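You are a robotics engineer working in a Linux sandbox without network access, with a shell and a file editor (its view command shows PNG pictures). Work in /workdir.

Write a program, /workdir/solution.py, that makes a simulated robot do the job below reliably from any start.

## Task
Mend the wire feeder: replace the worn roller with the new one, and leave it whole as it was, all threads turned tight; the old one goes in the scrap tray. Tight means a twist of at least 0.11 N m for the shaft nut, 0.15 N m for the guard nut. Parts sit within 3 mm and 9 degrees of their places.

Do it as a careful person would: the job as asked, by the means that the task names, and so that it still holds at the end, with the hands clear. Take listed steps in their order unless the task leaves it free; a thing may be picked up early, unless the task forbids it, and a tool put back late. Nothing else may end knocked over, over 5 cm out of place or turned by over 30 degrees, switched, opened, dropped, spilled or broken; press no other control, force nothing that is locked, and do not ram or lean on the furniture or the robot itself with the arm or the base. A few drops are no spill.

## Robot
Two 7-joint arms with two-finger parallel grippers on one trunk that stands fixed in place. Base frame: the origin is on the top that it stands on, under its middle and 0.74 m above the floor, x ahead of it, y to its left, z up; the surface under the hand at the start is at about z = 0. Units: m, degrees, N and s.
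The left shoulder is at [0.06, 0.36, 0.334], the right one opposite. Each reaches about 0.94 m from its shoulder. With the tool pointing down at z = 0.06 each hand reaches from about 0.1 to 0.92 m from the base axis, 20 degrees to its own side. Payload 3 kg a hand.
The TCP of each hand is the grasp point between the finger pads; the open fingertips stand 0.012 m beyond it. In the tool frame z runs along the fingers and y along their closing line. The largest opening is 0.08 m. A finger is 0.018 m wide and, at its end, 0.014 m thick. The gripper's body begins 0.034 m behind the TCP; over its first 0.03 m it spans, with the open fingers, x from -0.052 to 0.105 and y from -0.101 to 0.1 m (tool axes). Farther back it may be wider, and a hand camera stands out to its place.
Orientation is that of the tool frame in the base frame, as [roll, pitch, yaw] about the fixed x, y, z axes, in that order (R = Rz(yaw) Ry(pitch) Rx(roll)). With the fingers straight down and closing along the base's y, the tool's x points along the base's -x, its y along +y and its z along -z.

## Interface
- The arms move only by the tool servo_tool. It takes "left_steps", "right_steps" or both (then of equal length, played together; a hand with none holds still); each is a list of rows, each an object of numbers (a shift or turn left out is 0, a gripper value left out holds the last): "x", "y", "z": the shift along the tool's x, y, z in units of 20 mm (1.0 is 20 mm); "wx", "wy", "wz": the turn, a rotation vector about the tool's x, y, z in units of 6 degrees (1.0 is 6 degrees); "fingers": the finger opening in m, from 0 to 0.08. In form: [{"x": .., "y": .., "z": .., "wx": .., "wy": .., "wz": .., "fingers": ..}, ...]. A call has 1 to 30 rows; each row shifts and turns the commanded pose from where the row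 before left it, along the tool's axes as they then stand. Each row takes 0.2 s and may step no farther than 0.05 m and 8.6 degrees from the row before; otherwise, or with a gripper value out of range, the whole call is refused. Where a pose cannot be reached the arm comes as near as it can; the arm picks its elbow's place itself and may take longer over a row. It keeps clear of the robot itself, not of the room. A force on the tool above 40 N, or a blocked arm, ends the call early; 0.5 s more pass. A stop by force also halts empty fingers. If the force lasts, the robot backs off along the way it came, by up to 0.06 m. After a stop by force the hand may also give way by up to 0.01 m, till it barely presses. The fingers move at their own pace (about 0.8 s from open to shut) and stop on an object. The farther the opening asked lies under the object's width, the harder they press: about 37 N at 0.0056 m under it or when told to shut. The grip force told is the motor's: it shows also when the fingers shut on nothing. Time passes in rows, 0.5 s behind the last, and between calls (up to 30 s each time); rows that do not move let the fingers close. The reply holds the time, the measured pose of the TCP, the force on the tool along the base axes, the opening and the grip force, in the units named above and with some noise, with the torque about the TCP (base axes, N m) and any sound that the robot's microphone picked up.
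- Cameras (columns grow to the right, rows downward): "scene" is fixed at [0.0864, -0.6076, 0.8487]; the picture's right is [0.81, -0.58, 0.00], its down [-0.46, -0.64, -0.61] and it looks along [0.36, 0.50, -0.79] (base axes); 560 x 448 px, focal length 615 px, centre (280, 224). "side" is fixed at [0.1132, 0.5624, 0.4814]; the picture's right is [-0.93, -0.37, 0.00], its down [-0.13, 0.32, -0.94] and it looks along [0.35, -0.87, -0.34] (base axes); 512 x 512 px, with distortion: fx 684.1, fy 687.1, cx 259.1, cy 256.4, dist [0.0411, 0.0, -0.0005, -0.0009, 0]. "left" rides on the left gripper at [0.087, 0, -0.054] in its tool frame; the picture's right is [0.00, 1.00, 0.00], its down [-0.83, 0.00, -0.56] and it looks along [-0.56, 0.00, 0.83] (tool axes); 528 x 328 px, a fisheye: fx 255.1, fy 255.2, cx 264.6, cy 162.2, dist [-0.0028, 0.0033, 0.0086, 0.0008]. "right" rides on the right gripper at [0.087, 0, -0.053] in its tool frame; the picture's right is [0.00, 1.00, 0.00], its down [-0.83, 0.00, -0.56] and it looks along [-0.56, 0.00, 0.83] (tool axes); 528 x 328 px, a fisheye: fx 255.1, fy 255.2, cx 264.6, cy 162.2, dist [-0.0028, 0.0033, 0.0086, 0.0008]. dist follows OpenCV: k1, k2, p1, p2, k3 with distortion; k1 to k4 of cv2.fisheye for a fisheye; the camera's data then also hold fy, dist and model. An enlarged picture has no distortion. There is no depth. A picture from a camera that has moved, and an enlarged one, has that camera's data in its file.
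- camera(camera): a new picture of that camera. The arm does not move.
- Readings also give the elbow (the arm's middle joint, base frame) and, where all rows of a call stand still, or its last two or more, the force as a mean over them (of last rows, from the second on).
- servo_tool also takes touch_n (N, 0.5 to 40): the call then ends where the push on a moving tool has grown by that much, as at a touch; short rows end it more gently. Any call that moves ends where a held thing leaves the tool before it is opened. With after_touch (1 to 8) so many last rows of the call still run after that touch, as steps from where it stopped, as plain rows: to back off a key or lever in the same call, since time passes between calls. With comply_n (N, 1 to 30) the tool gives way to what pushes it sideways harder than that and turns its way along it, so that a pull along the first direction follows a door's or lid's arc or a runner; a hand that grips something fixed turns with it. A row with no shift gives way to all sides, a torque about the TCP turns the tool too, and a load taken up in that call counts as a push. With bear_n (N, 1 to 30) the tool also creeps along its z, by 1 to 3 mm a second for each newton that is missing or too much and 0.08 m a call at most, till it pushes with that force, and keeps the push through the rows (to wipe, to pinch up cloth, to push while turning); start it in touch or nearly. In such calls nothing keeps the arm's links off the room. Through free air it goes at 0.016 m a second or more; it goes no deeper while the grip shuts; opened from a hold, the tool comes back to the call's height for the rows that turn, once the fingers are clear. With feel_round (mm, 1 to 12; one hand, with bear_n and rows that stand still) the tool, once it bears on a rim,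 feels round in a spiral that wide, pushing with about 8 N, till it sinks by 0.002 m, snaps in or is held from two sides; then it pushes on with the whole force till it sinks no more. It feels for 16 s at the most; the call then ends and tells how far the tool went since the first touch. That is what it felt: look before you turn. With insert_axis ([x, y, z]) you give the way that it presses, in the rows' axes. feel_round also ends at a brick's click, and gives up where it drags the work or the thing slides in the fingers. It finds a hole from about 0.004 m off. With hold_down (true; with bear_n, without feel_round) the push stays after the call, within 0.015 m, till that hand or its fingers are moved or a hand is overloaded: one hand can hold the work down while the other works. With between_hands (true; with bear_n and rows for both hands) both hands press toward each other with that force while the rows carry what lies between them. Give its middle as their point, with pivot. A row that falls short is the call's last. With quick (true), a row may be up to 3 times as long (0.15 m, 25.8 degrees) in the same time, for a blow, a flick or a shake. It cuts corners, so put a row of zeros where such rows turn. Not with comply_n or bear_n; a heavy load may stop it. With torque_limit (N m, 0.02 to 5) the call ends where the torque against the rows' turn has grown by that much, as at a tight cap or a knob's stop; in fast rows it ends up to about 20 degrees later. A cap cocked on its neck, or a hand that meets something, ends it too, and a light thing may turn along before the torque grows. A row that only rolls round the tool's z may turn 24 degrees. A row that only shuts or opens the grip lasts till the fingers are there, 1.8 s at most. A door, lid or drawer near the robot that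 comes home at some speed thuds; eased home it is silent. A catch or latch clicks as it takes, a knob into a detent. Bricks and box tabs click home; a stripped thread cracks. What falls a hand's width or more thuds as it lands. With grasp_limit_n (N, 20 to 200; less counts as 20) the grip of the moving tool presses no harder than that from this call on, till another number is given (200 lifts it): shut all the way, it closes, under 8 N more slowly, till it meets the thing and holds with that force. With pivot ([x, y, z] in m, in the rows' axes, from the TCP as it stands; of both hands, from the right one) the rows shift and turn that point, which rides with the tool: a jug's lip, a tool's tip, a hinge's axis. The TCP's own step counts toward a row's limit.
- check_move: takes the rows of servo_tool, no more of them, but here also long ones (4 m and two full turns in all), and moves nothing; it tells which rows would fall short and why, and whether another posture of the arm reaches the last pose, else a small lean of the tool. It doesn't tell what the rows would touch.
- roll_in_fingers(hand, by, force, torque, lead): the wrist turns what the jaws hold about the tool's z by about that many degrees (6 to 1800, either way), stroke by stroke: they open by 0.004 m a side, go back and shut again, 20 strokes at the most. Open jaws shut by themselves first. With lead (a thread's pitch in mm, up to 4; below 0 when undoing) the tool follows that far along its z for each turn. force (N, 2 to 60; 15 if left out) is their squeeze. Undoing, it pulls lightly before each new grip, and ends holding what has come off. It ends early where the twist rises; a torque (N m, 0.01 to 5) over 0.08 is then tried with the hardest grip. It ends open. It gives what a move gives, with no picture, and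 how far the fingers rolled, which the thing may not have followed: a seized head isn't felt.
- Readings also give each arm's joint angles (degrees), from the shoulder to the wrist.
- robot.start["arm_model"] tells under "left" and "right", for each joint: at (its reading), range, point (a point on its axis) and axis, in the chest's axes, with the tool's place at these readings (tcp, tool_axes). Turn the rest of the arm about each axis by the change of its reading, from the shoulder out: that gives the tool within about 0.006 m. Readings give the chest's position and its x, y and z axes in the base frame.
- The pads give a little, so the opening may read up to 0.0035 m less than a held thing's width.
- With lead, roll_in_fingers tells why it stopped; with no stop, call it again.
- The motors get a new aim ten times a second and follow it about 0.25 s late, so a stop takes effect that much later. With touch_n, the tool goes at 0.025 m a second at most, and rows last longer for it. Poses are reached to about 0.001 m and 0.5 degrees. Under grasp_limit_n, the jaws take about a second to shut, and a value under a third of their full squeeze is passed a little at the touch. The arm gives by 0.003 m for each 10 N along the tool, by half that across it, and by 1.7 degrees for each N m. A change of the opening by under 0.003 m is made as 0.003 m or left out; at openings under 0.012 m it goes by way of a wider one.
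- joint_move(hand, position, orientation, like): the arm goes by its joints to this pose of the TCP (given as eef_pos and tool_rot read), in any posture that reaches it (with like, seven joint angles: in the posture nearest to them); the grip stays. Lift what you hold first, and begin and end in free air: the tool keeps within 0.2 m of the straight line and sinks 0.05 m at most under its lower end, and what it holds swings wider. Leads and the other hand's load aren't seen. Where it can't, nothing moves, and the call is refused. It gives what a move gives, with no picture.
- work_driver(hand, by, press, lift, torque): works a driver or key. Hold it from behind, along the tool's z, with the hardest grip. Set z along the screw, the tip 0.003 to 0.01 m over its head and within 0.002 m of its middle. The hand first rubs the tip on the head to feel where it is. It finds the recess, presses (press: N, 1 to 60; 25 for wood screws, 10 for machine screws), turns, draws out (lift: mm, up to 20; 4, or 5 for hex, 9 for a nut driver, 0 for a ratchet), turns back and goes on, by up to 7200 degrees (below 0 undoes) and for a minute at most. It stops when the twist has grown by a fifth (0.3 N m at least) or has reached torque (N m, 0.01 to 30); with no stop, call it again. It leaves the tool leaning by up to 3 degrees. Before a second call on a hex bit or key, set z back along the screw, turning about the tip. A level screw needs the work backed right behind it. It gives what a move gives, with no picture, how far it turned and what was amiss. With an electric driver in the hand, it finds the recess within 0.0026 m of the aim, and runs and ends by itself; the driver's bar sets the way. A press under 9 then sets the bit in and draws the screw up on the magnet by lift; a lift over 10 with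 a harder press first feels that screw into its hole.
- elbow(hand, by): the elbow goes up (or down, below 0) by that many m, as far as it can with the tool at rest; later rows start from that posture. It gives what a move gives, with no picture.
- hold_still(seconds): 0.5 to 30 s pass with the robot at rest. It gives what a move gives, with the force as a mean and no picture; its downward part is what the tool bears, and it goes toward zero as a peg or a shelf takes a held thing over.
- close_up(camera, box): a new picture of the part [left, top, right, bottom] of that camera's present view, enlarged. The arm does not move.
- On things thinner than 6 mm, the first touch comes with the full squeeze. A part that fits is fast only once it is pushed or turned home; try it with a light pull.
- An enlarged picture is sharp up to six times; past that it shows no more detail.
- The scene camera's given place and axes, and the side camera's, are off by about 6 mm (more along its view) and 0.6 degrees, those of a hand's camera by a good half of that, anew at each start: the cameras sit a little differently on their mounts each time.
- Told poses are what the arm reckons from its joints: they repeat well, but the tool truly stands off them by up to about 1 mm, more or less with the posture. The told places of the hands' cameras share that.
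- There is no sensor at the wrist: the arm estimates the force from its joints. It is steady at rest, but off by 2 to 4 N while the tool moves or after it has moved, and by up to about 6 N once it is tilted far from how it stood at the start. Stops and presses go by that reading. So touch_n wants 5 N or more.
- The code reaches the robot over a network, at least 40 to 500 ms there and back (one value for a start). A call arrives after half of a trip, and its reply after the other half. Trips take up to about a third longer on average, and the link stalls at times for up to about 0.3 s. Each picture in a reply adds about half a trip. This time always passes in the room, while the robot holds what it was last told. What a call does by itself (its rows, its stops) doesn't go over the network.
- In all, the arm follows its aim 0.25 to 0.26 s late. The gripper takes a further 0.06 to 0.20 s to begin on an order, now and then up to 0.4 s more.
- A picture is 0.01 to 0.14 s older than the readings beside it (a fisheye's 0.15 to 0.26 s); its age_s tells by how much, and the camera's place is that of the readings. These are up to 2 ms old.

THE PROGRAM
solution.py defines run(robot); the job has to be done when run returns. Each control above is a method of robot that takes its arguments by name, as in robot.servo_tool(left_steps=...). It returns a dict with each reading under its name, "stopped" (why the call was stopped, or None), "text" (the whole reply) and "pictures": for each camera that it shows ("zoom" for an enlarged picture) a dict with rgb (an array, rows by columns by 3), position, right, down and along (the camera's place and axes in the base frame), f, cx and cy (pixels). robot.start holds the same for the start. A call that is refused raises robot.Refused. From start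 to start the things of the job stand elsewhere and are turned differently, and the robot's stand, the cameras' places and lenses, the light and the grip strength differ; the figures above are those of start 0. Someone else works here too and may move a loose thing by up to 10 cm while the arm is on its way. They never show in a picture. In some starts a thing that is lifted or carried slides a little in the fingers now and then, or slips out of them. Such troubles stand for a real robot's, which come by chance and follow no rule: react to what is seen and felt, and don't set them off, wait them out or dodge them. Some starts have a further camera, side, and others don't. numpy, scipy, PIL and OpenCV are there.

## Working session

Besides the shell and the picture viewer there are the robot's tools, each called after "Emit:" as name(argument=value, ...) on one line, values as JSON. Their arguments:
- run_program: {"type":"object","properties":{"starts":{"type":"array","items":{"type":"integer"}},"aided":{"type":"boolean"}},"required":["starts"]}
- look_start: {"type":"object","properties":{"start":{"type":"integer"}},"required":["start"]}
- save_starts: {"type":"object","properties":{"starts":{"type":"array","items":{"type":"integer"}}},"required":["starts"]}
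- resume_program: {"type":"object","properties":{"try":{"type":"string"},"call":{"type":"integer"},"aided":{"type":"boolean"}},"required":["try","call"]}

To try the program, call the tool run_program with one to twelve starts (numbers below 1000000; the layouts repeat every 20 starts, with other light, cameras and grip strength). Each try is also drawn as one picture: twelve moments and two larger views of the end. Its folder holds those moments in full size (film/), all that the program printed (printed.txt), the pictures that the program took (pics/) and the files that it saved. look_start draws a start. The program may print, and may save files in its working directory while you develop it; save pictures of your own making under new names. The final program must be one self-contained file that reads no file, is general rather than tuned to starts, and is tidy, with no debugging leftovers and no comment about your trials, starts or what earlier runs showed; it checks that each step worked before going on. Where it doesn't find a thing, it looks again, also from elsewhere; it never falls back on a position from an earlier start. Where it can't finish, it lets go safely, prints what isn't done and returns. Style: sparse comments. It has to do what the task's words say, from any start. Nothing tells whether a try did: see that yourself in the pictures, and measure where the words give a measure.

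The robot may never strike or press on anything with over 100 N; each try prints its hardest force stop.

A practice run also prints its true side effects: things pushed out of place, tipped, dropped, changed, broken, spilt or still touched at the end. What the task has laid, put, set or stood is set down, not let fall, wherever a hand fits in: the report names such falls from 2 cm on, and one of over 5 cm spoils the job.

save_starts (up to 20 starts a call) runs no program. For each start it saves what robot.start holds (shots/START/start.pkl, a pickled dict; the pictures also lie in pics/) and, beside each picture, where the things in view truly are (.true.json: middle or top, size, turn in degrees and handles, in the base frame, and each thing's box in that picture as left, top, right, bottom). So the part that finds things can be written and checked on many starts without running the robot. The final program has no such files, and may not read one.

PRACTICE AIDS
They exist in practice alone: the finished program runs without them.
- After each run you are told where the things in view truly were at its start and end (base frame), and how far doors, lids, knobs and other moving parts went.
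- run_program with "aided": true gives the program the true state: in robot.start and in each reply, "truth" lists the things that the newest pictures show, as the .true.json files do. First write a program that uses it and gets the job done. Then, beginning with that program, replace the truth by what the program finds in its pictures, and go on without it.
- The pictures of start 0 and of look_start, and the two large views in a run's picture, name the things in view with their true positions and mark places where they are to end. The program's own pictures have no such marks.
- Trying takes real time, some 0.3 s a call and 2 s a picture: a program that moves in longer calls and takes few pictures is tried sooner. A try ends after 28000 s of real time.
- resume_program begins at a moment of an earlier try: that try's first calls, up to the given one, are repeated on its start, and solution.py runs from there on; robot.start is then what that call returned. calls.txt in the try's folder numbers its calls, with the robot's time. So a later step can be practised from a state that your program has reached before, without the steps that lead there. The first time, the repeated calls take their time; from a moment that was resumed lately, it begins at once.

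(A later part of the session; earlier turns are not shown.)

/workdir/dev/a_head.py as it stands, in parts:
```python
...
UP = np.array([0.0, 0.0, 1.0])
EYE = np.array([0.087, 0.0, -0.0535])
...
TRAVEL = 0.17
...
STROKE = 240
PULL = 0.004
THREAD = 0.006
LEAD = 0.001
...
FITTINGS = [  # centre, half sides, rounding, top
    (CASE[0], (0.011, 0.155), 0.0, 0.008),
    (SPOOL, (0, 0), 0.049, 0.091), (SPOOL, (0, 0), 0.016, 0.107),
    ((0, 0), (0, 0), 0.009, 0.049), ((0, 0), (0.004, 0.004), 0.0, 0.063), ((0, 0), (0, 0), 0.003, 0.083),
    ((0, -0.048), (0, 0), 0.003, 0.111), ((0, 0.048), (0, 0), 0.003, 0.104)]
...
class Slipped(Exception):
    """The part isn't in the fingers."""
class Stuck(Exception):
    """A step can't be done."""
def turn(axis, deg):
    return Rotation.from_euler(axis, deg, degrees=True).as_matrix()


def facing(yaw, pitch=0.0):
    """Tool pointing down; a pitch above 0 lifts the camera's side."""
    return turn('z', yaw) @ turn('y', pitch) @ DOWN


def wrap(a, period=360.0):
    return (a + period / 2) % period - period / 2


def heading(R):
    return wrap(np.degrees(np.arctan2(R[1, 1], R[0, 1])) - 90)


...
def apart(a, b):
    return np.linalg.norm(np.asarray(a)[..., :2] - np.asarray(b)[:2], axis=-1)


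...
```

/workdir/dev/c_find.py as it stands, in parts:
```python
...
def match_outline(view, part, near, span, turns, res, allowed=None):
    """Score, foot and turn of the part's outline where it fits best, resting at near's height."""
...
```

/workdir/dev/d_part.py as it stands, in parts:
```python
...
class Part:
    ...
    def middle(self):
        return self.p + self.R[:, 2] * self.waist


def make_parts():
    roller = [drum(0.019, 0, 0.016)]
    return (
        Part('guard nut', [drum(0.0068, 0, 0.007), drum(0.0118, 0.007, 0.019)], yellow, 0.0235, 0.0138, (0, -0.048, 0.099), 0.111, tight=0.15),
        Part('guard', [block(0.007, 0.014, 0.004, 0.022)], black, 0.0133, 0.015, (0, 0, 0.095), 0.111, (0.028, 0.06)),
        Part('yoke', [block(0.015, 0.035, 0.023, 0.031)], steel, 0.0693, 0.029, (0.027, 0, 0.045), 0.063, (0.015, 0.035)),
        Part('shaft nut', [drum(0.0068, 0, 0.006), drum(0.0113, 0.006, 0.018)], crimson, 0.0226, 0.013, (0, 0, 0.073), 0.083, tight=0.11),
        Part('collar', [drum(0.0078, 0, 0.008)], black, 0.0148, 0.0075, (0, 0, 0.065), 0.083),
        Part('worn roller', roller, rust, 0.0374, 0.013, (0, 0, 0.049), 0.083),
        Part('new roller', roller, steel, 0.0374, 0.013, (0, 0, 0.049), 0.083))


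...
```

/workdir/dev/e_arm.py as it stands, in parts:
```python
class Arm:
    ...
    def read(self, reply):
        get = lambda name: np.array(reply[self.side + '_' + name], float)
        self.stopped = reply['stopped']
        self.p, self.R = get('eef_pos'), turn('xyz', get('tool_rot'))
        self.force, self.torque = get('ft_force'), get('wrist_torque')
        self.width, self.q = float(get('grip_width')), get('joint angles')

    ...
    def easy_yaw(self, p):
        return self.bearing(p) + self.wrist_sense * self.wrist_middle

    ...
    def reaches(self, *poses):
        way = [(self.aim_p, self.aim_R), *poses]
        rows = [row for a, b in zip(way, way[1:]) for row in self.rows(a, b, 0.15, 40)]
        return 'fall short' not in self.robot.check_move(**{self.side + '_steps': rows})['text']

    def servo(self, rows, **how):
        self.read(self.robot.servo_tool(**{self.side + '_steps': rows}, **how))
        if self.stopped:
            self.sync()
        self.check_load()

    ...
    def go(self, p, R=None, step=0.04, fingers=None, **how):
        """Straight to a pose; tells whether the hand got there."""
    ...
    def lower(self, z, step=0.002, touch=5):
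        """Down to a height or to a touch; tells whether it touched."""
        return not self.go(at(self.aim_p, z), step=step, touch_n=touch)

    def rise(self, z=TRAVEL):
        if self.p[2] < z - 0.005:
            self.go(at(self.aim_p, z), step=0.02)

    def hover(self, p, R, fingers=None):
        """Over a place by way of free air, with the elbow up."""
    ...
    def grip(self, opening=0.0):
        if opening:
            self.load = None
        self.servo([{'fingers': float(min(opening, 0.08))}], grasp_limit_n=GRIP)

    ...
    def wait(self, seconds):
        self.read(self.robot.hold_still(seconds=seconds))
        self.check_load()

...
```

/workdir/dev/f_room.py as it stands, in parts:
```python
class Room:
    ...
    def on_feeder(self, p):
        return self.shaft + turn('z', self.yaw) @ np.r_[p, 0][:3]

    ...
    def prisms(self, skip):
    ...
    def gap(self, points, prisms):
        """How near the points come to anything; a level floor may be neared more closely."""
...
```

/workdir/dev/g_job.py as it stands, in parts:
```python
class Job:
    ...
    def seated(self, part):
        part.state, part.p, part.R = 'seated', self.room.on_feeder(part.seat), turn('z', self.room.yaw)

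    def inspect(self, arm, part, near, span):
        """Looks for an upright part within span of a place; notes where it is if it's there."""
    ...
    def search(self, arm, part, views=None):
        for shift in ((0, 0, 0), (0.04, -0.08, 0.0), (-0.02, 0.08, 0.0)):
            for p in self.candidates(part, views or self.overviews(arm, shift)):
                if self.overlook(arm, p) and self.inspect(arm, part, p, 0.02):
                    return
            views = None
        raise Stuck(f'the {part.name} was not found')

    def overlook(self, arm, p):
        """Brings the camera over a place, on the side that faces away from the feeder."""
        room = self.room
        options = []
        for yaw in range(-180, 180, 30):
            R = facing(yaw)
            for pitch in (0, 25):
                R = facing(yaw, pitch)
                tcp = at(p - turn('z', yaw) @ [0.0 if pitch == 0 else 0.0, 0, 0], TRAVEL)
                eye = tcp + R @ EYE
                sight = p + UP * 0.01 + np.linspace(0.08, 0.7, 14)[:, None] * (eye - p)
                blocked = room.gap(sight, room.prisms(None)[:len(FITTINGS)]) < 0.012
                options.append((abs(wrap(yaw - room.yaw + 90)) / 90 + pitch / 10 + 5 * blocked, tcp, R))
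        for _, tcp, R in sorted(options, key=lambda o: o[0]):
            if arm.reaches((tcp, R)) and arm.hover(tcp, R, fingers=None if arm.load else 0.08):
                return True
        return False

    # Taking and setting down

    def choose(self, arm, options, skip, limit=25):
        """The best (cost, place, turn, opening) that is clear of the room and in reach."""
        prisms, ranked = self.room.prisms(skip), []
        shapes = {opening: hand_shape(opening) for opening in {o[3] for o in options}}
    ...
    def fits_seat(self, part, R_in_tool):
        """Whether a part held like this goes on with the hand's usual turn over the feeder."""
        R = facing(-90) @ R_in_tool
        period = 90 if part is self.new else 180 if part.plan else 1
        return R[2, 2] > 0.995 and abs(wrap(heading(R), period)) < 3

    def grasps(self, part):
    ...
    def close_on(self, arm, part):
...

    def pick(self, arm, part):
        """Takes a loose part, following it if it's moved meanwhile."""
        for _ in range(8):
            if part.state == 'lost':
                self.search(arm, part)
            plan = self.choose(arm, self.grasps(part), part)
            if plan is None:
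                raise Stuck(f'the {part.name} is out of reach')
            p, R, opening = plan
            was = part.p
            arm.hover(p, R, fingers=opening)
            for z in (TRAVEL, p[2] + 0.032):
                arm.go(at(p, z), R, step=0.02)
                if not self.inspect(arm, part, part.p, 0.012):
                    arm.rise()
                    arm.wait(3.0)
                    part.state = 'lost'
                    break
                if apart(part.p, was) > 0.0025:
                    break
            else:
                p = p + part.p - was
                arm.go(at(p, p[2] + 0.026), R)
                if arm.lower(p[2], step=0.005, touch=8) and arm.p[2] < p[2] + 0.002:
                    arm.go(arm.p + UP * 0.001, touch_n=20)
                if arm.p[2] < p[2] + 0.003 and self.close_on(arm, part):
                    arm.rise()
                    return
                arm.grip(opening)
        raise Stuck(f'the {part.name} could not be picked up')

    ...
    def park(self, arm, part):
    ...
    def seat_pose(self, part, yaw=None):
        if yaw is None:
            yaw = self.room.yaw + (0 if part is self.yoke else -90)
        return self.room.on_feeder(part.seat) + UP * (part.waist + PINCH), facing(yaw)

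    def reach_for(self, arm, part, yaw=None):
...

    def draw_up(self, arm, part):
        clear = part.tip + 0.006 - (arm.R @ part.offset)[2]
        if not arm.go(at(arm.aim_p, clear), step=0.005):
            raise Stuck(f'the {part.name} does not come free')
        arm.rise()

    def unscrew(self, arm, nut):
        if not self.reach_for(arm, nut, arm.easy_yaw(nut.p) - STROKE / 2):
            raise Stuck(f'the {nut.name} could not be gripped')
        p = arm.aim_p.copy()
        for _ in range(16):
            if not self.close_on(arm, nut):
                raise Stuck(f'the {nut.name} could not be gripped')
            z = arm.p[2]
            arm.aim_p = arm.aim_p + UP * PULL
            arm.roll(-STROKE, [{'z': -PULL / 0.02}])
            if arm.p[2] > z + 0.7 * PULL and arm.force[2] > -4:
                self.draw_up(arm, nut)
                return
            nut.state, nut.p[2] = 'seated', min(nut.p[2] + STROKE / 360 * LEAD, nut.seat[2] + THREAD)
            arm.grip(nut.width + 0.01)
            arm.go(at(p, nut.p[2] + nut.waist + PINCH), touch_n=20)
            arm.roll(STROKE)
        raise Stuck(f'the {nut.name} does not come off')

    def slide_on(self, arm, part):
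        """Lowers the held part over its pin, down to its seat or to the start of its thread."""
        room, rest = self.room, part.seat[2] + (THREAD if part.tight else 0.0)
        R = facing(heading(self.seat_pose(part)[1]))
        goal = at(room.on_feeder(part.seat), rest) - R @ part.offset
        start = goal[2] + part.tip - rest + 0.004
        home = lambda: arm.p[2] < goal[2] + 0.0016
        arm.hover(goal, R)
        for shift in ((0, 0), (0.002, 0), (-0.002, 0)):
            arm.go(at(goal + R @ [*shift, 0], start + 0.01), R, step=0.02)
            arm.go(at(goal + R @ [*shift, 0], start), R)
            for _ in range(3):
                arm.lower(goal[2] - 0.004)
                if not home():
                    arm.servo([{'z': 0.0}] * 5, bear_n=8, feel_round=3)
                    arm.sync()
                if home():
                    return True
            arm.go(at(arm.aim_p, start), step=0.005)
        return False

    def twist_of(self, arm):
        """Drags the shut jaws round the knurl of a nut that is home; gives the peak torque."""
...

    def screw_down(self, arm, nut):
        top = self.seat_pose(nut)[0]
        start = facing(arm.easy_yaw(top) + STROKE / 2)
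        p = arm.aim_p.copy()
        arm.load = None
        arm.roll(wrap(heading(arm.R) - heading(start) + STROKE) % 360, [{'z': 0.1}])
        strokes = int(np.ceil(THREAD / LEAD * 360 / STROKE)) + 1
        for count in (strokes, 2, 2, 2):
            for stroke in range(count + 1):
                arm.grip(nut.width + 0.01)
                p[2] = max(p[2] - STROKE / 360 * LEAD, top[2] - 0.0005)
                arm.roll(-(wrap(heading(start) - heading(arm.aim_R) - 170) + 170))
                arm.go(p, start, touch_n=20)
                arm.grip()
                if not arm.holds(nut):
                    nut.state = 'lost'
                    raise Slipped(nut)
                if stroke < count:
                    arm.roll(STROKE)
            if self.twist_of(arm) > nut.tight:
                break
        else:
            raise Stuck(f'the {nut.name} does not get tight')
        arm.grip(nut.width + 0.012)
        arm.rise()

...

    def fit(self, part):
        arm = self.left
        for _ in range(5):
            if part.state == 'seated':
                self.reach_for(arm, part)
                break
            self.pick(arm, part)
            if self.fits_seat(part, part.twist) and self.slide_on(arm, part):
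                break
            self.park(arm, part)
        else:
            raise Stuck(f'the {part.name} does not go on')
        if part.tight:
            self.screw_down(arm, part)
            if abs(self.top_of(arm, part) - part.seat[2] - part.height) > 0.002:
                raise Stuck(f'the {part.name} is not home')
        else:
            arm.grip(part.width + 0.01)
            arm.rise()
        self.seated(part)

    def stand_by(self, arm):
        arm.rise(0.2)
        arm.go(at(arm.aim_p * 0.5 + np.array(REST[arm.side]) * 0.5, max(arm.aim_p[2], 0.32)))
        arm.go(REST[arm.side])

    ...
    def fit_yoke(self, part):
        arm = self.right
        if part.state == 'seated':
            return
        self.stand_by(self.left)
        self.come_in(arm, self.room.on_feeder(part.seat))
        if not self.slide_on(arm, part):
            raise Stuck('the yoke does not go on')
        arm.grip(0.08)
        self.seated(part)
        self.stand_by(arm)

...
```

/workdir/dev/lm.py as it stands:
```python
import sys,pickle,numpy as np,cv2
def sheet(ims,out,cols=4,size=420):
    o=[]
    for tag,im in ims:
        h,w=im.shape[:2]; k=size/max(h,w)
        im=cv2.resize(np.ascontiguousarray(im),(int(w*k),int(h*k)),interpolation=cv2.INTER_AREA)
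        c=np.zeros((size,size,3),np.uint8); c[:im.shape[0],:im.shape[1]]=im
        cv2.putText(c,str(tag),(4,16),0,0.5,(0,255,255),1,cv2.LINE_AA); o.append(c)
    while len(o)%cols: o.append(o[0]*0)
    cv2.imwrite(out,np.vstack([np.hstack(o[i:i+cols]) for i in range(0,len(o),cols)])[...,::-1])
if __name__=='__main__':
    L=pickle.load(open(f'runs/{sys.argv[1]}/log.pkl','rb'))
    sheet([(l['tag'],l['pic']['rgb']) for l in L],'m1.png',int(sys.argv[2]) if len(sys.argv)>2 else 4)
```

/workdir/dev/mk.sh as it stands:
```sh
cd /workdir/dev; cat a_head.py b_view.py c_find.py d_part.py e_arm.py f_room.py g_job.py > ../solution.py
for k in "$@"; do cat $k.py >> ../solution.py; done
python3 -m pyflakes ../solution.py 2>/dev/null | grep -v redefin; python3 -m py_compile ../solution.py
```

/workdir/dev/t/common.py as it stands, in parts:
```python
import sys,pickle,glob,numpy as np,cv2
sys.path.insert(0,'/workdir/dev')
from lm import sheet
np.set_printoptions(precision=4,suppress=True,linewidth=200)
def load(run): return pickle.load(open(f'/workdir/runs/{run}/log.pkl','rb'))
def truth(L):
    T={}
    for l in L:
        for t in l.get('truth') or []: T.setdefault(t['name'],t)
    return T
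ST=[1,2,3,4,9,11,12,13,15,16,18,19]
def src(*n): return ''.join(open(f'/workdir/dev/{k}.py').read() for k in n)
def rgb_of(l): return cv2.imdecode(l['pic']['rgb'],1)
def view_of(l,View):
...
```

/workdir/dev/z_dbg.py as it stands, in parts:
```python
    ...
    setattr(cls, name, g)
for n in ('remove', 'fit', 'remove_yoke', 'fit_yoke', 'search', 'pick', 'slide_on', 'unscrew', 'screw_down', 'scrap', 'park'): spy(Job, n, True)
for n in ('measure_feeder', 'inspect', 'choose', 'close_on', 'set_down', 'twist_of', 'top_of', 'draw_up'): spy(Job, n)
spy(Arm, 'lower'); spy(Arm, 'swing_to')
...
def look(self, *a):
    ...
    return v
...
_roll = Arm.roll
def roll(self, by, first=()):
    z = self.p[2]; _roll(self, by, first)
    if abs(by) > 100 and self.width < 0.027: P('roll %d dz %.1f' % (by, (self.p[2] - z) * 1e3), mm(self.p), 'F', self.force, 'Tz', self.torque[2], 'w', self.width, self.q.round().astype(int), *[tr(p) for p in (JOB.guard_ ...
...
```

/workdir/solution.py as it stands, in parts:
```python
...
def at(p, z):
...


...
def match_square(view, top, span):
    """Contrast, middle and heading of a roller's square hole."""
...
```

View /workdir/m1.png

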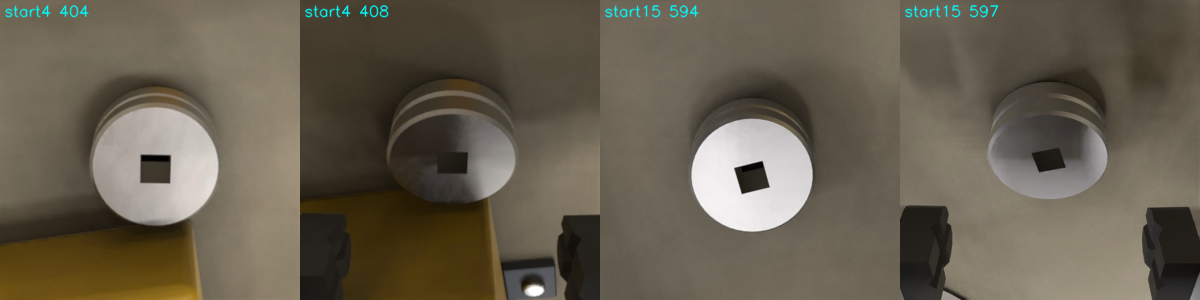

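```bash
cd /workdir; cat > dev/t/v6.py <<'E'
from common import *
exec(src('a_head','b_view','c_find','d_part'))
for run in ('026_start4','026_start15'):
    L=load(run)
    for l in L:
        if l['p'][2]<0.07 and l['args']:
            v=view_of(l,View); c=l['truth']['new roller']['c']
            s,p,y=match_square(v,at(c,0.016),0.012); s2=match_square(v,at(c+[0.0,0.03,0],0.016),0.004)[0]
            print(run,l['t'],round(s,2),(p-c)[:2]*1e3,y,l['truth']['new roller']['yaw']%90,round(s2,2))
E
cd dev/t; python3 v6.py | head -20; cd /workdir; grep -l "roll_in_fingers" runs/0*/solution.py; grep -h -i "rolled\|twist" runs/0[012]*/printed.txt runs/0[012]*/log.txt 2>/dev/null| cut -c1-260 | head -30
```

```text
026_start4 408.0 0.7 [0.8 0.2] 81 80.0 0.05
026_start4 447.5 0.66 [1.  0.2] 81 80.0 0.11
026_start4 486.8 0.67 [1.  0.4] 81 80.0 0.17
026_start4 525.8 0.66 [0.8 0.2] 81 80.0 0.17
026_start4 567.6 0.68 [1.  0.4] 81 80.0 0.18
026_start4 606.5 0.66 [0.8 0.2] 81 80.0 0.17
026_start4 648.7 0.69 [1.  0.2] 80 80.0 0.13
026_start4 688.4 0.66 [0.8 0.4] 81 80.0 0.15
026_start15 597.5 0.61 [0.4 0.6] 86 86.0 0.06
026_start15 632.8 0.64 [0.6 0.6] 86 86.0 0.06
026_start15 668.5 0.64 [0.4 0.6] 86 86.0 0.06
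026_start15 703.8 0.63 [0.2 0.8] 86 86.0 0.06
026_start15 739.2 0.62 [0.4 0.8] 86 86.0 0.06
026_start15 773.6 0.6 [0.2 0.6] 86 86.0 0.07
026_start15 808.5 0.66 [0.2 0.2] 86 86.0 0.07
026_start15 843.5 0.62 [0.2 0.8] 86 86.0 0.07
runs/004_start0/solution.py
runs/005_start0/solution.py
runs/006_start0/solution.py
runs/009_start0/solution.py
runs/012_start0/solution.py
runs/014_start0/solution.py
runs/015_start0/solution.py
runs/017_start0/solution.py
fingers rolled: -360.0
    ['fingers rolled: -850.0', 'strokes: 6']
    ['fingers rolled: -880.0', 'strokes: 6']
    ['fingers rolled: -540.0', 'strokes: 4', 'stopped: it has come off its thread and is still held']
    ['stops so far: 1, the hardest at 40 N', 'fingers rolled: -900.0', 'strokes: 6']
    ['stops so far: 1, the hardest at 40 N', 'fingers rolled: -900.0', 'strokes: 6']
    ['stops so far: 1, the hardest at 40 N', 'fingers rolled: -180.0', 'strokes: 2', 'stopped: it has come off its thread and is still held']
roll t 74.8 p [ 0.3672 -0.1782  0.1204] err [0. 0. 0.] yaw 70.4 F [-1.3 -1.6  0.2] T [ 0.28 -0.26  0.09] w 0.0377 q [ 81  31 -22 111  17  41 119] ['fingers rolled: -880.0', 'strokes: 6']
roll t 149.8 p [ 0.3673 -0.1782  0.123 ] err [0. 0. 0.] yaw 70.6 F [-1.2 -0.2 -1. ] T [-0.04 -0.24 -0.04] w 0.0377 q [ 80  30 -21 112  17  40 119] ['fingers rolled: -900.0', 'strokes: 6']
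roll t 195.7 p [ 0.3676 -0.1773  0.1294] err [0. 0. 0.] yaw 70.9 F [ 1.3 -1.3  1.1] T [ 0.12 -0.05 -0.08] w 0.0238 q [ 85  30 -26 112  21  41 117] ['fingers rolled: -540.0', 'strokes: 4', 'stopped: it has come off its thread and is still held']
roll t 323.3 p [ 0.3672 -0.1303  0.094 ] err [0. 0. 0.] yaw 70.5 F [-0.4  1.2  0.4] T [-0.07 -0.22 -0.07] w 0.036 q [ 76  28 -18 120  16  34 117] ['fingers rolled: -881.0', 'strokes: 7']
roll t 394.5 p [ 0.3673 -0.1302  0.0967] err [0. 0. 0.] yaw 70.6 F [-0.5  0.8  1.8] T [ 0.01 -0.23  0.07] w 0.036 q [ 73  27 -15 121  14  32 118] ['fingers rolled: -900.0', 'strokes: 6']
roll t 438.1 p [ 0.3674 -0.1297  0.1028] err [0. 0. 0.] yaw 70.9 F [-2.  -0.3  1.5] T [-0.03 -0.44 -0.02] w 0.0229 q [ 79  27 -21 122  18  33 116] ['fingers rolled: -540.0', 'strokes: 4', 'stopped: it has come off its thread and is still held']
roll t 332.8 p [ 0.3671 -0.1303  0.0939] err [0. 0. 0.] yaw 70.7 F [ 0.6 -0.4  0.2] T [ 0.11 -0.02  0.01] w 0.036 q [ 77  28 -19 120  16  34 118] ['fingers rolled: -881.0', 'strokes: 7']
roll t 405.1 p [ 0.3671 -0.1306  0.0964] err [0. 0. 0.] yaw 70.9 F [-0.8  0.   0.4] T [ 0.05 -0.16 -0.04] w 0.036 q [ 75  27 -17 121  15  33 118] ['fingers rolled: -900.0', 'strokes: 6']
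roll t 448.3 p [ 0.3676 -0.1304  0.1016] err [0. 0. 0.] yaw 71.5 F [-1.1  0.3  0.5] T [-0.01 -0.26 -0.19] w 0.0229 q [ 80  27 -22 121  18  34 117] ['fingers rolled: -540.0', 'strokes: 4', 'stopped: it has come off its thread and is still held']
roll t 793.6 p [ 0.3674 -0.1307  0.0995] err [0. 0. 0.] yaw 79.7 F [-0.5  1.4  1. ] T [-0.14 -0.18 -0.07] w 0.0357 q [   5   42   53  118  -49   44 -191] ['fingers rolled: 1090.0', 'strokes: 7']
roll t 853.7 p [ 0.3676 -0.1302  0.1   ] err [0. 0. 0.] yaw 78.8 F [-0.3 -0.1  1.6] T [ 0.06 -0.18 -0.06] w 0.0357 q [   3   44   56  118  -52   46 -191] ['fingers rolled: 900.0', 'strokes: 6']
roll t 878.0 p [ 0.3669 -0.13    0.1008] err [0. 0. 0.] yaw 147.1 F [-0.8 -0.2  0.8] T [ 0.11 -0.24  0.06] w 0.0357 q [  12   37   46  119  -40   41 -128] ['fingers rolled: 135.0', 'strokes: 3', 'stopped: the twist at the wrist rose to the torque asked for']
roll t 1070.9 p [ 0.3671 -0.1777  0.1223] err [0. 0. 0.] yaw 114.5 F [0.4 0.9 1.1] T [-0.03 -0.08 -0.01] w 0.0377 q [ -95  -31  154  112   22   41 -200] ['fingers rolled: 1050.0', 'strokes: 7']
roll t 1139.3 p [ 0.3672 -0.1781  0.1191] err [0. 0. 0.] yaw 120.4 F [-0.2  0.7  1.8] T [-0.09 -0.3   0.11] w 0.0377 q [ -92  -33  151  111   23   43 -195] ['fingers rolled: 890.0', 'strokes: 6']
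roll t 1202.6 p [ 0.3667 -0.178   0.1179] err [0. 0. 0.] yaw -177.2 F [-1.2  0.2  1. ] T [-0.06 -0.37 -0.09] w 0.0377 q [ -82  -37  140  110   33   45 -138] ['fingers rolled: 454.0', 'strokes: 7', 'stopped: the twist at the wrist rose to the torque asked for']
```

```bash
cd /workdir; grep -n "roll_in_fingers\|torque" runs/009_start0/solution.py runs/012_start0/solution.py runs/014_start0/solution.py runs/015_start0/solution.py runs/017_start0/solution.py | cut -c1-220 | head -20; for r in 014 015 016 017 018; do echo == $r; tail -n 12 runs/${r}_start0/printed.txt | cut -c1-230; done
```

```text
runs/009_start0/solution.py:21:        s.T = np.array(r[s.side+'_wrist_torque'], float)
runs/009_start0/solution.py:101:        r=R.take(robot.roll_in_fingers(hand='right',by=-1800,force=20,lead=-1.0)); R.show('roll'); R.extra(); R.tr('shaft nut'); R.sync()
runs/012_start0/solution.py:50:        self.force, self.torque = get('ft_force'), get('wrist_torque')
runs/012_start0/solution.py:116:    P(tag, 't', s.reply['time'], 'p', s.p.round(4), 'err', e.round(1), 'yaw %.1f' % heading(s.R), 'F', s.force, 'T', s.torque, 'w', s.width, 'q', s.q.round(0).astype(int), extra(s.reply))
runs/012_start0/solution.py:138:        L.read(robot.roll_in_fingers(hand='left', by=-1800, force=20, lead=-1.0)); L.sync(); show(L, 'roll', 'guard nut')
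runs/014_start0/solution.py:50:        self.force, self.torque = get('ft_force'), get('wrist_torque')
runs/014_start0/solution.py:116:    P(tag, 't', s.reply['time'], 'p', s.p.round(4), 'err', e.round(1), 'yaw %.1f' % heading(s.R), 'F', s.force, 'T', s.torque, 'w', s.width, 'q', s.q.round(0).astype(int), extra(s.reply))
runs/014_start0/solution.py:149:        L.read(robot.roll_in_fingers(hand='left', by=-1800, force=20, lead=-1.0)); L.sync(); show(L, 'roll', 'shaft nut')
runs/015_start0/solution.py:50:        self.force, self.torque = get('ft_force'), get('wrist_torque')
runs/015_start0/solution.py:116:    P(tag, 't', s.reply['time'], 'p', s.p.round(4), 'err', e.round(1), 'yaw %.1f' % heading(s.R), 'F', s.force, 'T', s.torque, 'w', s.width, 'q', s.q.round(0).astype(int), extra(s.reply))
runs/015_start0/solution.py:156:        L.read(robot.roll_in_fingers(hand='left', by=-1800, force=20, lead=-1.0)); L.sync(); show(L, 'roll', 'shaft nut')
runs/017_start0/solution.py:50:        self.force, self.torque = get('ft_force'), get('wrist_torque')
runs/017_start0/solution.py:116:    P(tag, 't', s.reply['time'], 'p', s.p.round(4), 'err', e.round(1), 'yaw %.1f' % heading(s.R), 'F', s.force, 'T', s.torque, 'w', s.width, 'q', s.q.round(0).astype(int), extra(s.reply))
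runs/017_start0/solution.py:158:            L.read(robot.roll_in_fingers(hand='left', by=1800, force=20, lead=1.0, torque=tq)); L.sync(); show(L, 'roll', name)
== 014
== 015
== 016
== 017
== 018
```

```bash
cd /workdir; sed -n 150,175p runs/017_start0/solution.py | cut -c1-200; for r in 017 018 019 020; do echo == $r; ls runs/${r}_start0; tail -n 14 runs/${r}_start0/log.txt 2>/dev/null| cut -c1-250; done
```

```text
            if ok: return
        raise SystemExit
    def feel(A, name, c, z0, z1, dx, dy, n=8, wide=3):
        A.go(at(A.aim_p, z0), step=0.01); A.go(at(c + [dx / 1e3, dy / 1e3, 0], z0))
        A.go(at(A.aim_p, z1), step=0.002, touch_n=5); show(A, 'touch %s %s' % (dx, dy), name)
        A.servo([{'z': 0.0}] * 5, bear_n=n, feel_round=wide); A.sync(); show(A, '  felt', name)
    def screw(name, tq):
        for k in range(6):
            L.read(robot.roll_in_fingers(hand='left', by=1800, force=20, lead=1.0, torque=tq)); L.sync(); show(L, 'roll', name)
            if L.reply['stopped']: break
    for dx, dy in [(2, 0), (-1, -1.5), (0, 0)]:
        feel(L, 'shaft nut', S, 0.11, 0.09, dx, dy)
    screw('shaft nut', 0.18)
    L.go(at(L.p, 0.15)); shot(L, 'sn_on', box_at(L, at(S, 0.08), 60))
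    L.go([0.25, 0.10, 0.3], facing(-90))
    R.go([0.36, -0.45, 0.3]); R.go(at(Y, 0.2)); R.go(at(Y, 0.125)); show(R, 'hover', 'pressure yoke'); shot(R, 'yoke_hover', [164, 128, 364, 328])
    for dx, dy in [(0, 0), (1, 0), (0, 1), (0, -1), (2, 0)]:
        R.go(at(Y + [dx / 1e3, dy / 1e3, 0], 0.11)); e = R.p - Y; R.go(at(R.aim_p, 0.076), step=0.002, touch_n=6); show(R, 'yoke %s' % (e[:2] * 1000).round(1), 'pressure yoke'); R.go(at(R.aim_p, 0.11)
    feel(R, 'pressure yoke', Y, 0.11, 0.076, 1.5, 1)
    R.grip(0.08); R.go(at(R.p, 0.2)); show(R, 'left it', 'pressure yoke'); R.go([0.36, -0.45, 0.3]); R.go([0.30, -0.62, 0.38])
    pick('roller guard', 0.021, 0.035, -90)
    L.go(at(S, 0.15)); shot(L, 'guard_hover'); shot(L, 'guard_hover', [164, 100, 364, 300])
    for dx, dy in [(0, 0), (1, 0), (0, 1), (-1, 0), (0, -1), (2, 0)]:
        L.go(at(S + [dx / 1e3, dy / 1e3, 0], 0.137)); e = L.p - S; L.go(at(L.aim_p, 0.112), step=0.002, touch_n=6); show(L, 'guard %s' % (e[:2] * 1000).round(1), 'roller guard'); L.go(at(L.aim_p, 0.13
    feel(L, 'roller guard', S, 0.137, 0.112, 1.5, 1)
    L.grip(0.035); L.go(at(L.p, 0.15)); show(L, 'left it', 'roller guard')
== 017
calls.txt
film
film.png
log.pkl
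log.txt
pics
printed.txt
solution.py
took t 988.0 p [ 0.22   -0.0011  0.0195] err [ 0.  -0.1 -0.5] yaw -89.8 F [ 0.3 -1.   1.2] T [ 0.09 -0.24  0.14] w 0.0235 q [-60 -31 139 148  67  21 -72] []
       guard nut [ 0.221 -0.001  0.01 ] -90.0 0
up t 989.6 p [ 0.2194 -0.0008  0.1493] err [-0.6  0.2 -0.7] yaw -89.9 F [-0.7  1.2  1.4] T [-0.14 -0.4  -0.07] w 0.0235 q [ -6 -18  78 156  34  33 -48] []
       guard nut [0.22  0.    0.139] -90.0 0
touch 0 0 t 996.5 p [ 0.3675 -0.1782  0.1244] err [0. 0. 0.] yaw -89.8 F [-0.1 -0.8  1.9] T [ 0.17 -0.2   0.2 ] w 0.0235 q [-73 -42 129 109  43  50 -56] ["stopped in row 10 (left hand): the force on the tool changed by as much as was asked; the comma
       guard nut [ 0.368 -0.178  0.114] -90.0 0
  felt t 1000.5 p [ 0.3674 -0.1782  0.1244] err [0. 0. 0.] yaw -89.8 F [ 0.3 -1.6  1.8] T [ 0.22 -0.21  0.23] w 0.0235 q [-73 -42 129 109  43  50 -56] ['the left tool went since the first touch: [0.0, 0.0, 0.0]', 'stopped in row 5 (left hand): it san
       guard nut [ 0.368 -0.178  0.114] -90.0 0
roll t 1070.9 p [ 0.3671 -0.1777  0.1223] err [0. 0. 0.] yaw 114.5 F [0.4 0.9 1.1] T [-0.03 -0.08 -0.01] w 0.0377 q [ -95  -31  154  112   22   41 -200] ['fingers rolled: 1050.0', 'strokes: 7']
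       guard nut [ 0.368 -0.178  0.112] -64.0 0
roll t 1139.3 p [ 0.3672 -0.1781  0.1191] err [0. 0. 0.] yaw 120.4 F [-0.2  0.7  1.8] T [-0.09 -0.3   0.11] w 0.0377 q [ -92  -33  151  111   23   43 -195] ['fingers rolled: 890.0', 'strokes: 6']
       guard nut [ 0.368 -0.178  0.109] 122.0 0
roll t 1202.6 p [ 0.3667 -0.178   0.1179] err [0. 0. 0.] yaw -177.2 F [-1.2  0.2  1. ] T [-0.06 -0.37 -0.09] w 0.0377 q [ -82  -37  140  110   33   45 -138] ['fingers rolled: 454.0', 'strokes: 7', 'stopped: the twist at the wrist rose to the torque a
       guard nut [ 0.368 -0.178  0.108] -117.0 0
== 018
calls.txt
film
film.png
log.txt
printed.txt
solution.py
free 25.1 [ 0.02 -0.46 -0.17]
free 22.1 [-0.08 -0.2  -0.03]
grip 0.0229 37.1 [-0.15 -0.25 -0.06]
10/68/-0.01 -2/57/0.05 -14/45/-0.05 -26/33/-0.07 -38/21/-0.01 -50/9/-0.11 -62/-3/-0.04 -74/-15/-0.10 -86/-26/-0.04 -98/-38/-0.13 -110/-51/-0.09 -122/-62/-0.13 -134/-74/-0.10 -136/-77/0.11 -139/-80/0.10 -143/-83/0.06 -146/-85/0.10 -148/-88/0.09 -152/-
open [ 0.07 -0.22 -0.08]
-91.0
grip 0.0229 37.2 [ 0.03 -0.38 -0.12]
19/-91/0.23 16/-91/0.17 13/-91/0.18 10/-91/0.14 6/-91/0.20 3/-90/-0.03 1/-91/0.07 -2/-91/0.13 -5/-91/0.24 -8/-91/0.34 -11/-91/0.28 -14/-91/0.26 -17/-91/0.30 -20/-91/0.09 -24/-91/-0.05 -27/-91/-0.11 -29/-91/0.08 -32/-91/0.21 -35/-91/0.17 -38/-91/0.40 
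open [-0.05 -0.34 -0.1 ]
-91.0
grip 0.0229 37.6 [ 0.05 -0.12 -0.06]
19/-91/0.32 16/-91/0.22 13/-91/0.28 10/-91/0.13 7/-91/0.01 3/-90/-0.15 1/-91/0.19 -2/-91/0.15 -5/-91/0.27 -8/-91/0.25 -11/-91/0.29 -14/-91/0.10 -17/-91/0.24 -20/-91/0.00 -23/-91/0.10 -27/-90/-0.11 -29/-91/0.13 -32/-91/0.16 -35/-91/0.42 -38/-91/0.36 -
open [ 0.08 -0.15 -0.17]
-91.0
== 019
calls.txt
film
film.png
log.txt
printed.txt
solution.py
chest position: [0.0, 0.0001, 0.3341]
chest axes: [[1.0, 0.0, 0.0], [0.0, 1.0, 0.0], [0.0, 0.0, 1.0]]
grip 0.0235 37.4 [-0.09 -0.36 -0.06]
10/102/0.08 -10/82/0.09 -30/62/-0.06 -50/41/-0.09 -70/22/-0.06 -90/1/-0.03 -110/-19/-0.01 -130/-39/0.07 -150/-59/-0.14 -154/-63/-0.01 [ 0.368 -0.178  0.109] 0.0235
open [-0.06 -0.16 -0.01]
-63.0
grip 0.0238 36.7 [-0.08 -0.34  0.05]
18/-67/-0.08 14/-71/-0.08 10/-76/-0.04 6/-80/-0.04 2/-84/0.09 -2/-89/-0.03 -6/-93/0.07 -10/-97/0.02 -14/-101/0.06 -18/-105/0.02 -22/-109/0.19 -26/-113/0.03 -30/-116/0.20 -34/-118/0.18 -38/-118/0.11 -42/-119/0.10 -46/-119/0.12 -50/-119/-0.06 -54/-119/
open [ 0.06 -0.3  -0.05]
-121.0
grip 0.0238 36.6 [-0.06 -0.17  0.12]
18/-121/0.20 14/-122/0.12 10/-122/0.02 6/-122/0.27 2/-121/0.07 -2/-121/0.07 -6/-121/0.21 -10/-122/0.17 -14/-122/0.09 -18/-122/0.09 -22/-122/0.09 -26/-122/-0.03 -30/-122/0.02 -34/-122/0.09 -38/-122/0.12 -42/-123/0.21 -46/-123/0.09 -50/-123/0.19 -54/-1
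open [ 0.02 -0.17  0.07]
-125.0
== 020
calls.txt
film
film.png
log.txt
printed.txt
solution.py
0.3 turned 44.5 nut -119.0 T 0.1 0.17 0.0241 []
     open -0.01
0.4 turned 2.4 nut -119.0 T -0.02 -0.03 0.0235 ['stopped in row 3 (left hand): the torque grew by the amount ']
     open -0.1
0.4 turned 0.5 nut -119.0 T -0.03 0.09 0.0235 ['stopped in row 3 (left hand): the torque grew by the amount ']
     open -0.05
0.5 turned 44.8 nut -121.0 T 0.05 0.22 0.0241 []
     open 0.11
0.5 turned 44.8 nut -122.0 T 0.12 0.12 0.0235 []
     open -0.05
0.7 turned 44.4 nut -124.0 T 0.02 0.19 0.0241 []
     open 0.01
1.0 turned 44.4 nut -125.0 T -0.02 0.3 0.0241 []
     open 0.07
```

```bash
cd /workdir; python3 - <<'E'
import re
p='dev/g_job.py'; s=open(p).read()
def sub(name, new):
    global s
    m=re.search(r'    def %s\(.*?(?=\n    def |\n    # |\n\ndef )'%name, s, re.S); assert m,name
    s=s[:m.start()]+new.strip('\n')+'\n'+s[m.end():]
sub('overlook','''
    def overlook(self, arm, p):
        """Brings the camera over a place, on a side from which the feeder doesn't hide it."""
        room, options = self.room, []
        tcp = at(p, TRAVEL) + at(arm.base - p, 0) * max(0.0, 1 - 0.77 / apart(p, arm.base))
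        for yaw in range(-180, 180, 30):
            R = facing(yaw)
            sight = p + UP * 0.01 + np.linspace(0.08, 0.7, 14)[:, None] * (tcp + R @ EYE - p)
            blocked = room.gap(sight, room.prisms(None)[:len(FITTINGS)]) < 0.012
            options.append((abs(wrap(yaw - room.yaw + 90)) / 90 + 5 * blocked, R))
        for _, R in sorted(options, key=lambda o: o[0]):
            if arm.reaches((tcp, R)) and arm.hover(tcp, R, fingers=0.08):
                return True
        return False

    def still_there(self, arm, part):
        view = arm.look(part.middle(), part.reach + 0.012)
        if part is self.new:
            score, p, _ = match_square(view, part.p + UP * part.height, 0.008)
        else:
            score, p, _ = match_outline(view, part, part.p, 0.008, [part.R], 0.0004)
        return score > 0.4 and apart(p, part.p) < 0.003
''')
sub('pick','''
    def pick(self, arm, part):
        """Takes a loose part, following it if it's moved meanwhile."""
        for _ in range(8):
            if part.state == 'lost':
                self.search(arm, part)
            plan = self.choose(arm, self.grasps(part), part)
            if plan is None:
                raise Stuck(f'the {part.name} is out of reach')
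            p, R, opening = plan
            was, turned = part.p, part.R
            arm.hover(p, R, fingers=opening)
            if self.inspect(arm, part, was, 0.012):
                period = 90 if part is self.new else 180
                if apart(part.p, was) > 0.0025 or abs(wrap(heading(part.R) - heading(turned), period)) > 2.5 and (part.plan or part is self.new):
                    continue
                p = p + part.p - was
                arm.go(p + UP * 0.032, R, step=0.02)
                if self.still_there(arm, part):
                    arm.go(p + UP * 0.026, R)
                    arm.lower(p[2], step=0.004, touch=8)
                    if arm.p[2] < p[2] + 0.003 and self.close_on(arm, part):
                        arm.rise()
                        return
                    arm.grip(opening)
            arm.rise()
            arm.wait(3.0)
            part.state = 'lost'
        raise Stuck(f'the {part.name} could not be picked up')
''')
sub('draw_up','''
    def draw_up(self, arm, part):
        """Lifts the held part off its pin, trying a little to the side where it catches."""
        foot = arm.aim_p + self.leeway(part)
        clear = part.tip + 0.004 - (arm.R @ part.offset)[2]
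        for shift in (0, 0.001, 0.002, -0.001):
            arm.go(foot + turn('z', self.room.yaw) @ [shift, 0, 0], touch_n=20)
            if arm.go(at(arm.aim_p, clear), step=0.002, touch_n=8):
                arm.rise()
                return
            foot[2] = max(foot[2], arm.p[2] - 0.003)
        raise Stuck(f'the {part.name} does not come free')

    def leeway(self, part):
        """The yoke passes close by the shaft nut, so it's kept to its pins' far side."""
        return turn('z', self.room.yaw) @ [0.001 * (part is self.yoke), 0, 0]
''')
s=s.replace("goal = at(room.on_feeder(part.seat), rest) - R @ part.offset","goal = at(room.on_feeder(part.seat), rest) + self.leeway(part) - R @ part.offset")
sub('screw_down','''
    def screw_down(self, arm, nut):
        home = self.seat_pose(nut)[0]
        p = arm.aim_p.copy()
        arm.wind(-STROKE / 2, [{'z': 0.0015 / 0.02}])
        for stroke in range(16):
            arm.grip(nut.width + 0.01)
            p[2] = max(p[2] - STROKE / 360 * LEAD, home[2])
            arm.go(p, touch_n=20)
            arm.wind(STROKE / 2)
            if not self.close_on(arm, nut):
                nut.state = 'lost'
                raise Slipped(nut)
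            if stroke * STROKE >= 360 * THREAD / LEAD and self.twist_of(arm) > nut.tight:
                return
            arm.wind(-STROKE / 2, [{'z': 0.001 / 0.02}])
        raise Stuck(f'the {nut.name} does not get tight')
''')
sub('top_of','''
    def height_of(self, arm, part):
        """How far over its seat the part's foot is, by a touch on its top."""
        p, R = self.seat_pose(part)
        z = part.seat[2] + part.height + 0.012
        arm.rise(0.14)
        arm.go(at(p, max(arm.aim_p[2], 0.14)), R, fingers=0.01 if part.tip > z - 0.012 else 0.0)
        arm.go(at(p, z + 0.02), R, step=0.02)
        arm.lower(z + 0.004, step=0.004) or arm.lower(z - 0.005, step=0.001)
        height = arm.p[2] - z
        arm.rise()
        return height
''')
sub('fit','''
    def fit(self, part):
        arm = self.left
        for _ in range(5):
            if part.state == 'seated':
                self.reach_for(arm, part)
                self.close_on(arm, part)
                break
            self.pick(arm, part)
            if self.fits_seat(part, part.twist) and self.slide_on(arm, part):
                break
            self.park(arm, part)
        else:
            raise Stuck(f'the {part.name} does not go on')
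        self.seated(part)
        if part.tight:
            self.screw_down(arm, part)
        self.leave(arm, part)

    def leave(self, arm, part):
        arm.grip(part.width + 0.01)
        self.seated(part)
        if abs(self.height_of(arm, part)) > 0.002:
            raise Stuck(f'the {part.name} is not home')
''')
s=s.replace("""        arm.grip(0.08)
        self.seated(part)
        self.stand_by(arm)""","""        self.leave(arm, part)
        self.stand_by(arm)""")
s=s.replace("""            arm.aim_p = arm.aim_p + UP * PULL
            arm.roll(-STROKE, [{'z': -PULL / 0.02}])""","""            arm.wind(STROKE / 2, -PULL)""").replace("arm.roll(STROKE)\n        raise Stuck(f'the {nut.name} does not come off')","arm.wind(-STROKE / 2)\n        raise Stuck(f'the {nut.name} does not come off')")
s=s.replace("[{'z': 0.0015 / 0.02}]","0.0015").replace("[{'z': 0.001 / 0.02}]","0.001")
open(p,'w').write(s)

p='dev/e_arm.py'; s=open(p).read()
sub('roll','''
    def roll(self, by, push=0.0):
        """Pushes along the tool, then turns it clockwise as seen from above."""
        n = int(abs(by) // 24 + 1)
        self.aim_p, self.aim_R = self.aim_p + push * self.aim_R[:, 2], self.aim_R @ turn('z', by)
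        self.servo([{'z': push / 0.02}] * bool(push) + [{'wz': float(by) / n / 6}] * n)

    def wind(self, phase, push=0.0):
        """Rolls to a heading that is counted from the middle of the wrist's range."""
        self.roll(wrap(heading(self.aim_R) - self.easy_yaw(self.p)) - phase, push)
''')
open(p,'w').write(s)
p='dev/d_part.py'; s=open(p).read()
s=s.replace("(0.027, 0, 0.045), 0.063,","(0.027, 0, 0.045), 0.069,")
open(p,'w').write(s)
p='dev/z_dbg.py'; s=open(p).read()
s=s.replace("'top_of', ","'height_of', 'still_there', ").replace("def roll(self, by, first=()):","def roll(self, by, first=0.0):")
open(p,'w').write(s)
E
bash dev/mk.sh z_dbg; grep -n "def roll" -A12 dev/e_arm.py | head -30
```

```text
128:    def roll(self, by, push=0.0):
129-        """Pushes along the tool, then turns it clockwise as seen from above."""
130-        n = int(abs(by) // 24 + 1)
131-        self.aim_p, self.aim_R = self.aim_p + push * self.aim_R[:, 2], self.aim_R @ turn('z', by)
132-        self.servo([{'z': push / 0.02}] * bool(push) + [{'wz': float(by) / n / 6}] * n)
133-
134-    def wind(self, phase, push=0.0):
135-        """Rolls to a heading that is counted from the middle of the wrist's range."""
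136-        self.roll(wrap(heading(self.aim_R) - self.easy_yaw(self.p)) - phase, push)
137-
138-    def wait(self, seconds):
139-        self.read(self.robot.hold_still(seconds=seconds))
140-        self.check_load()
```

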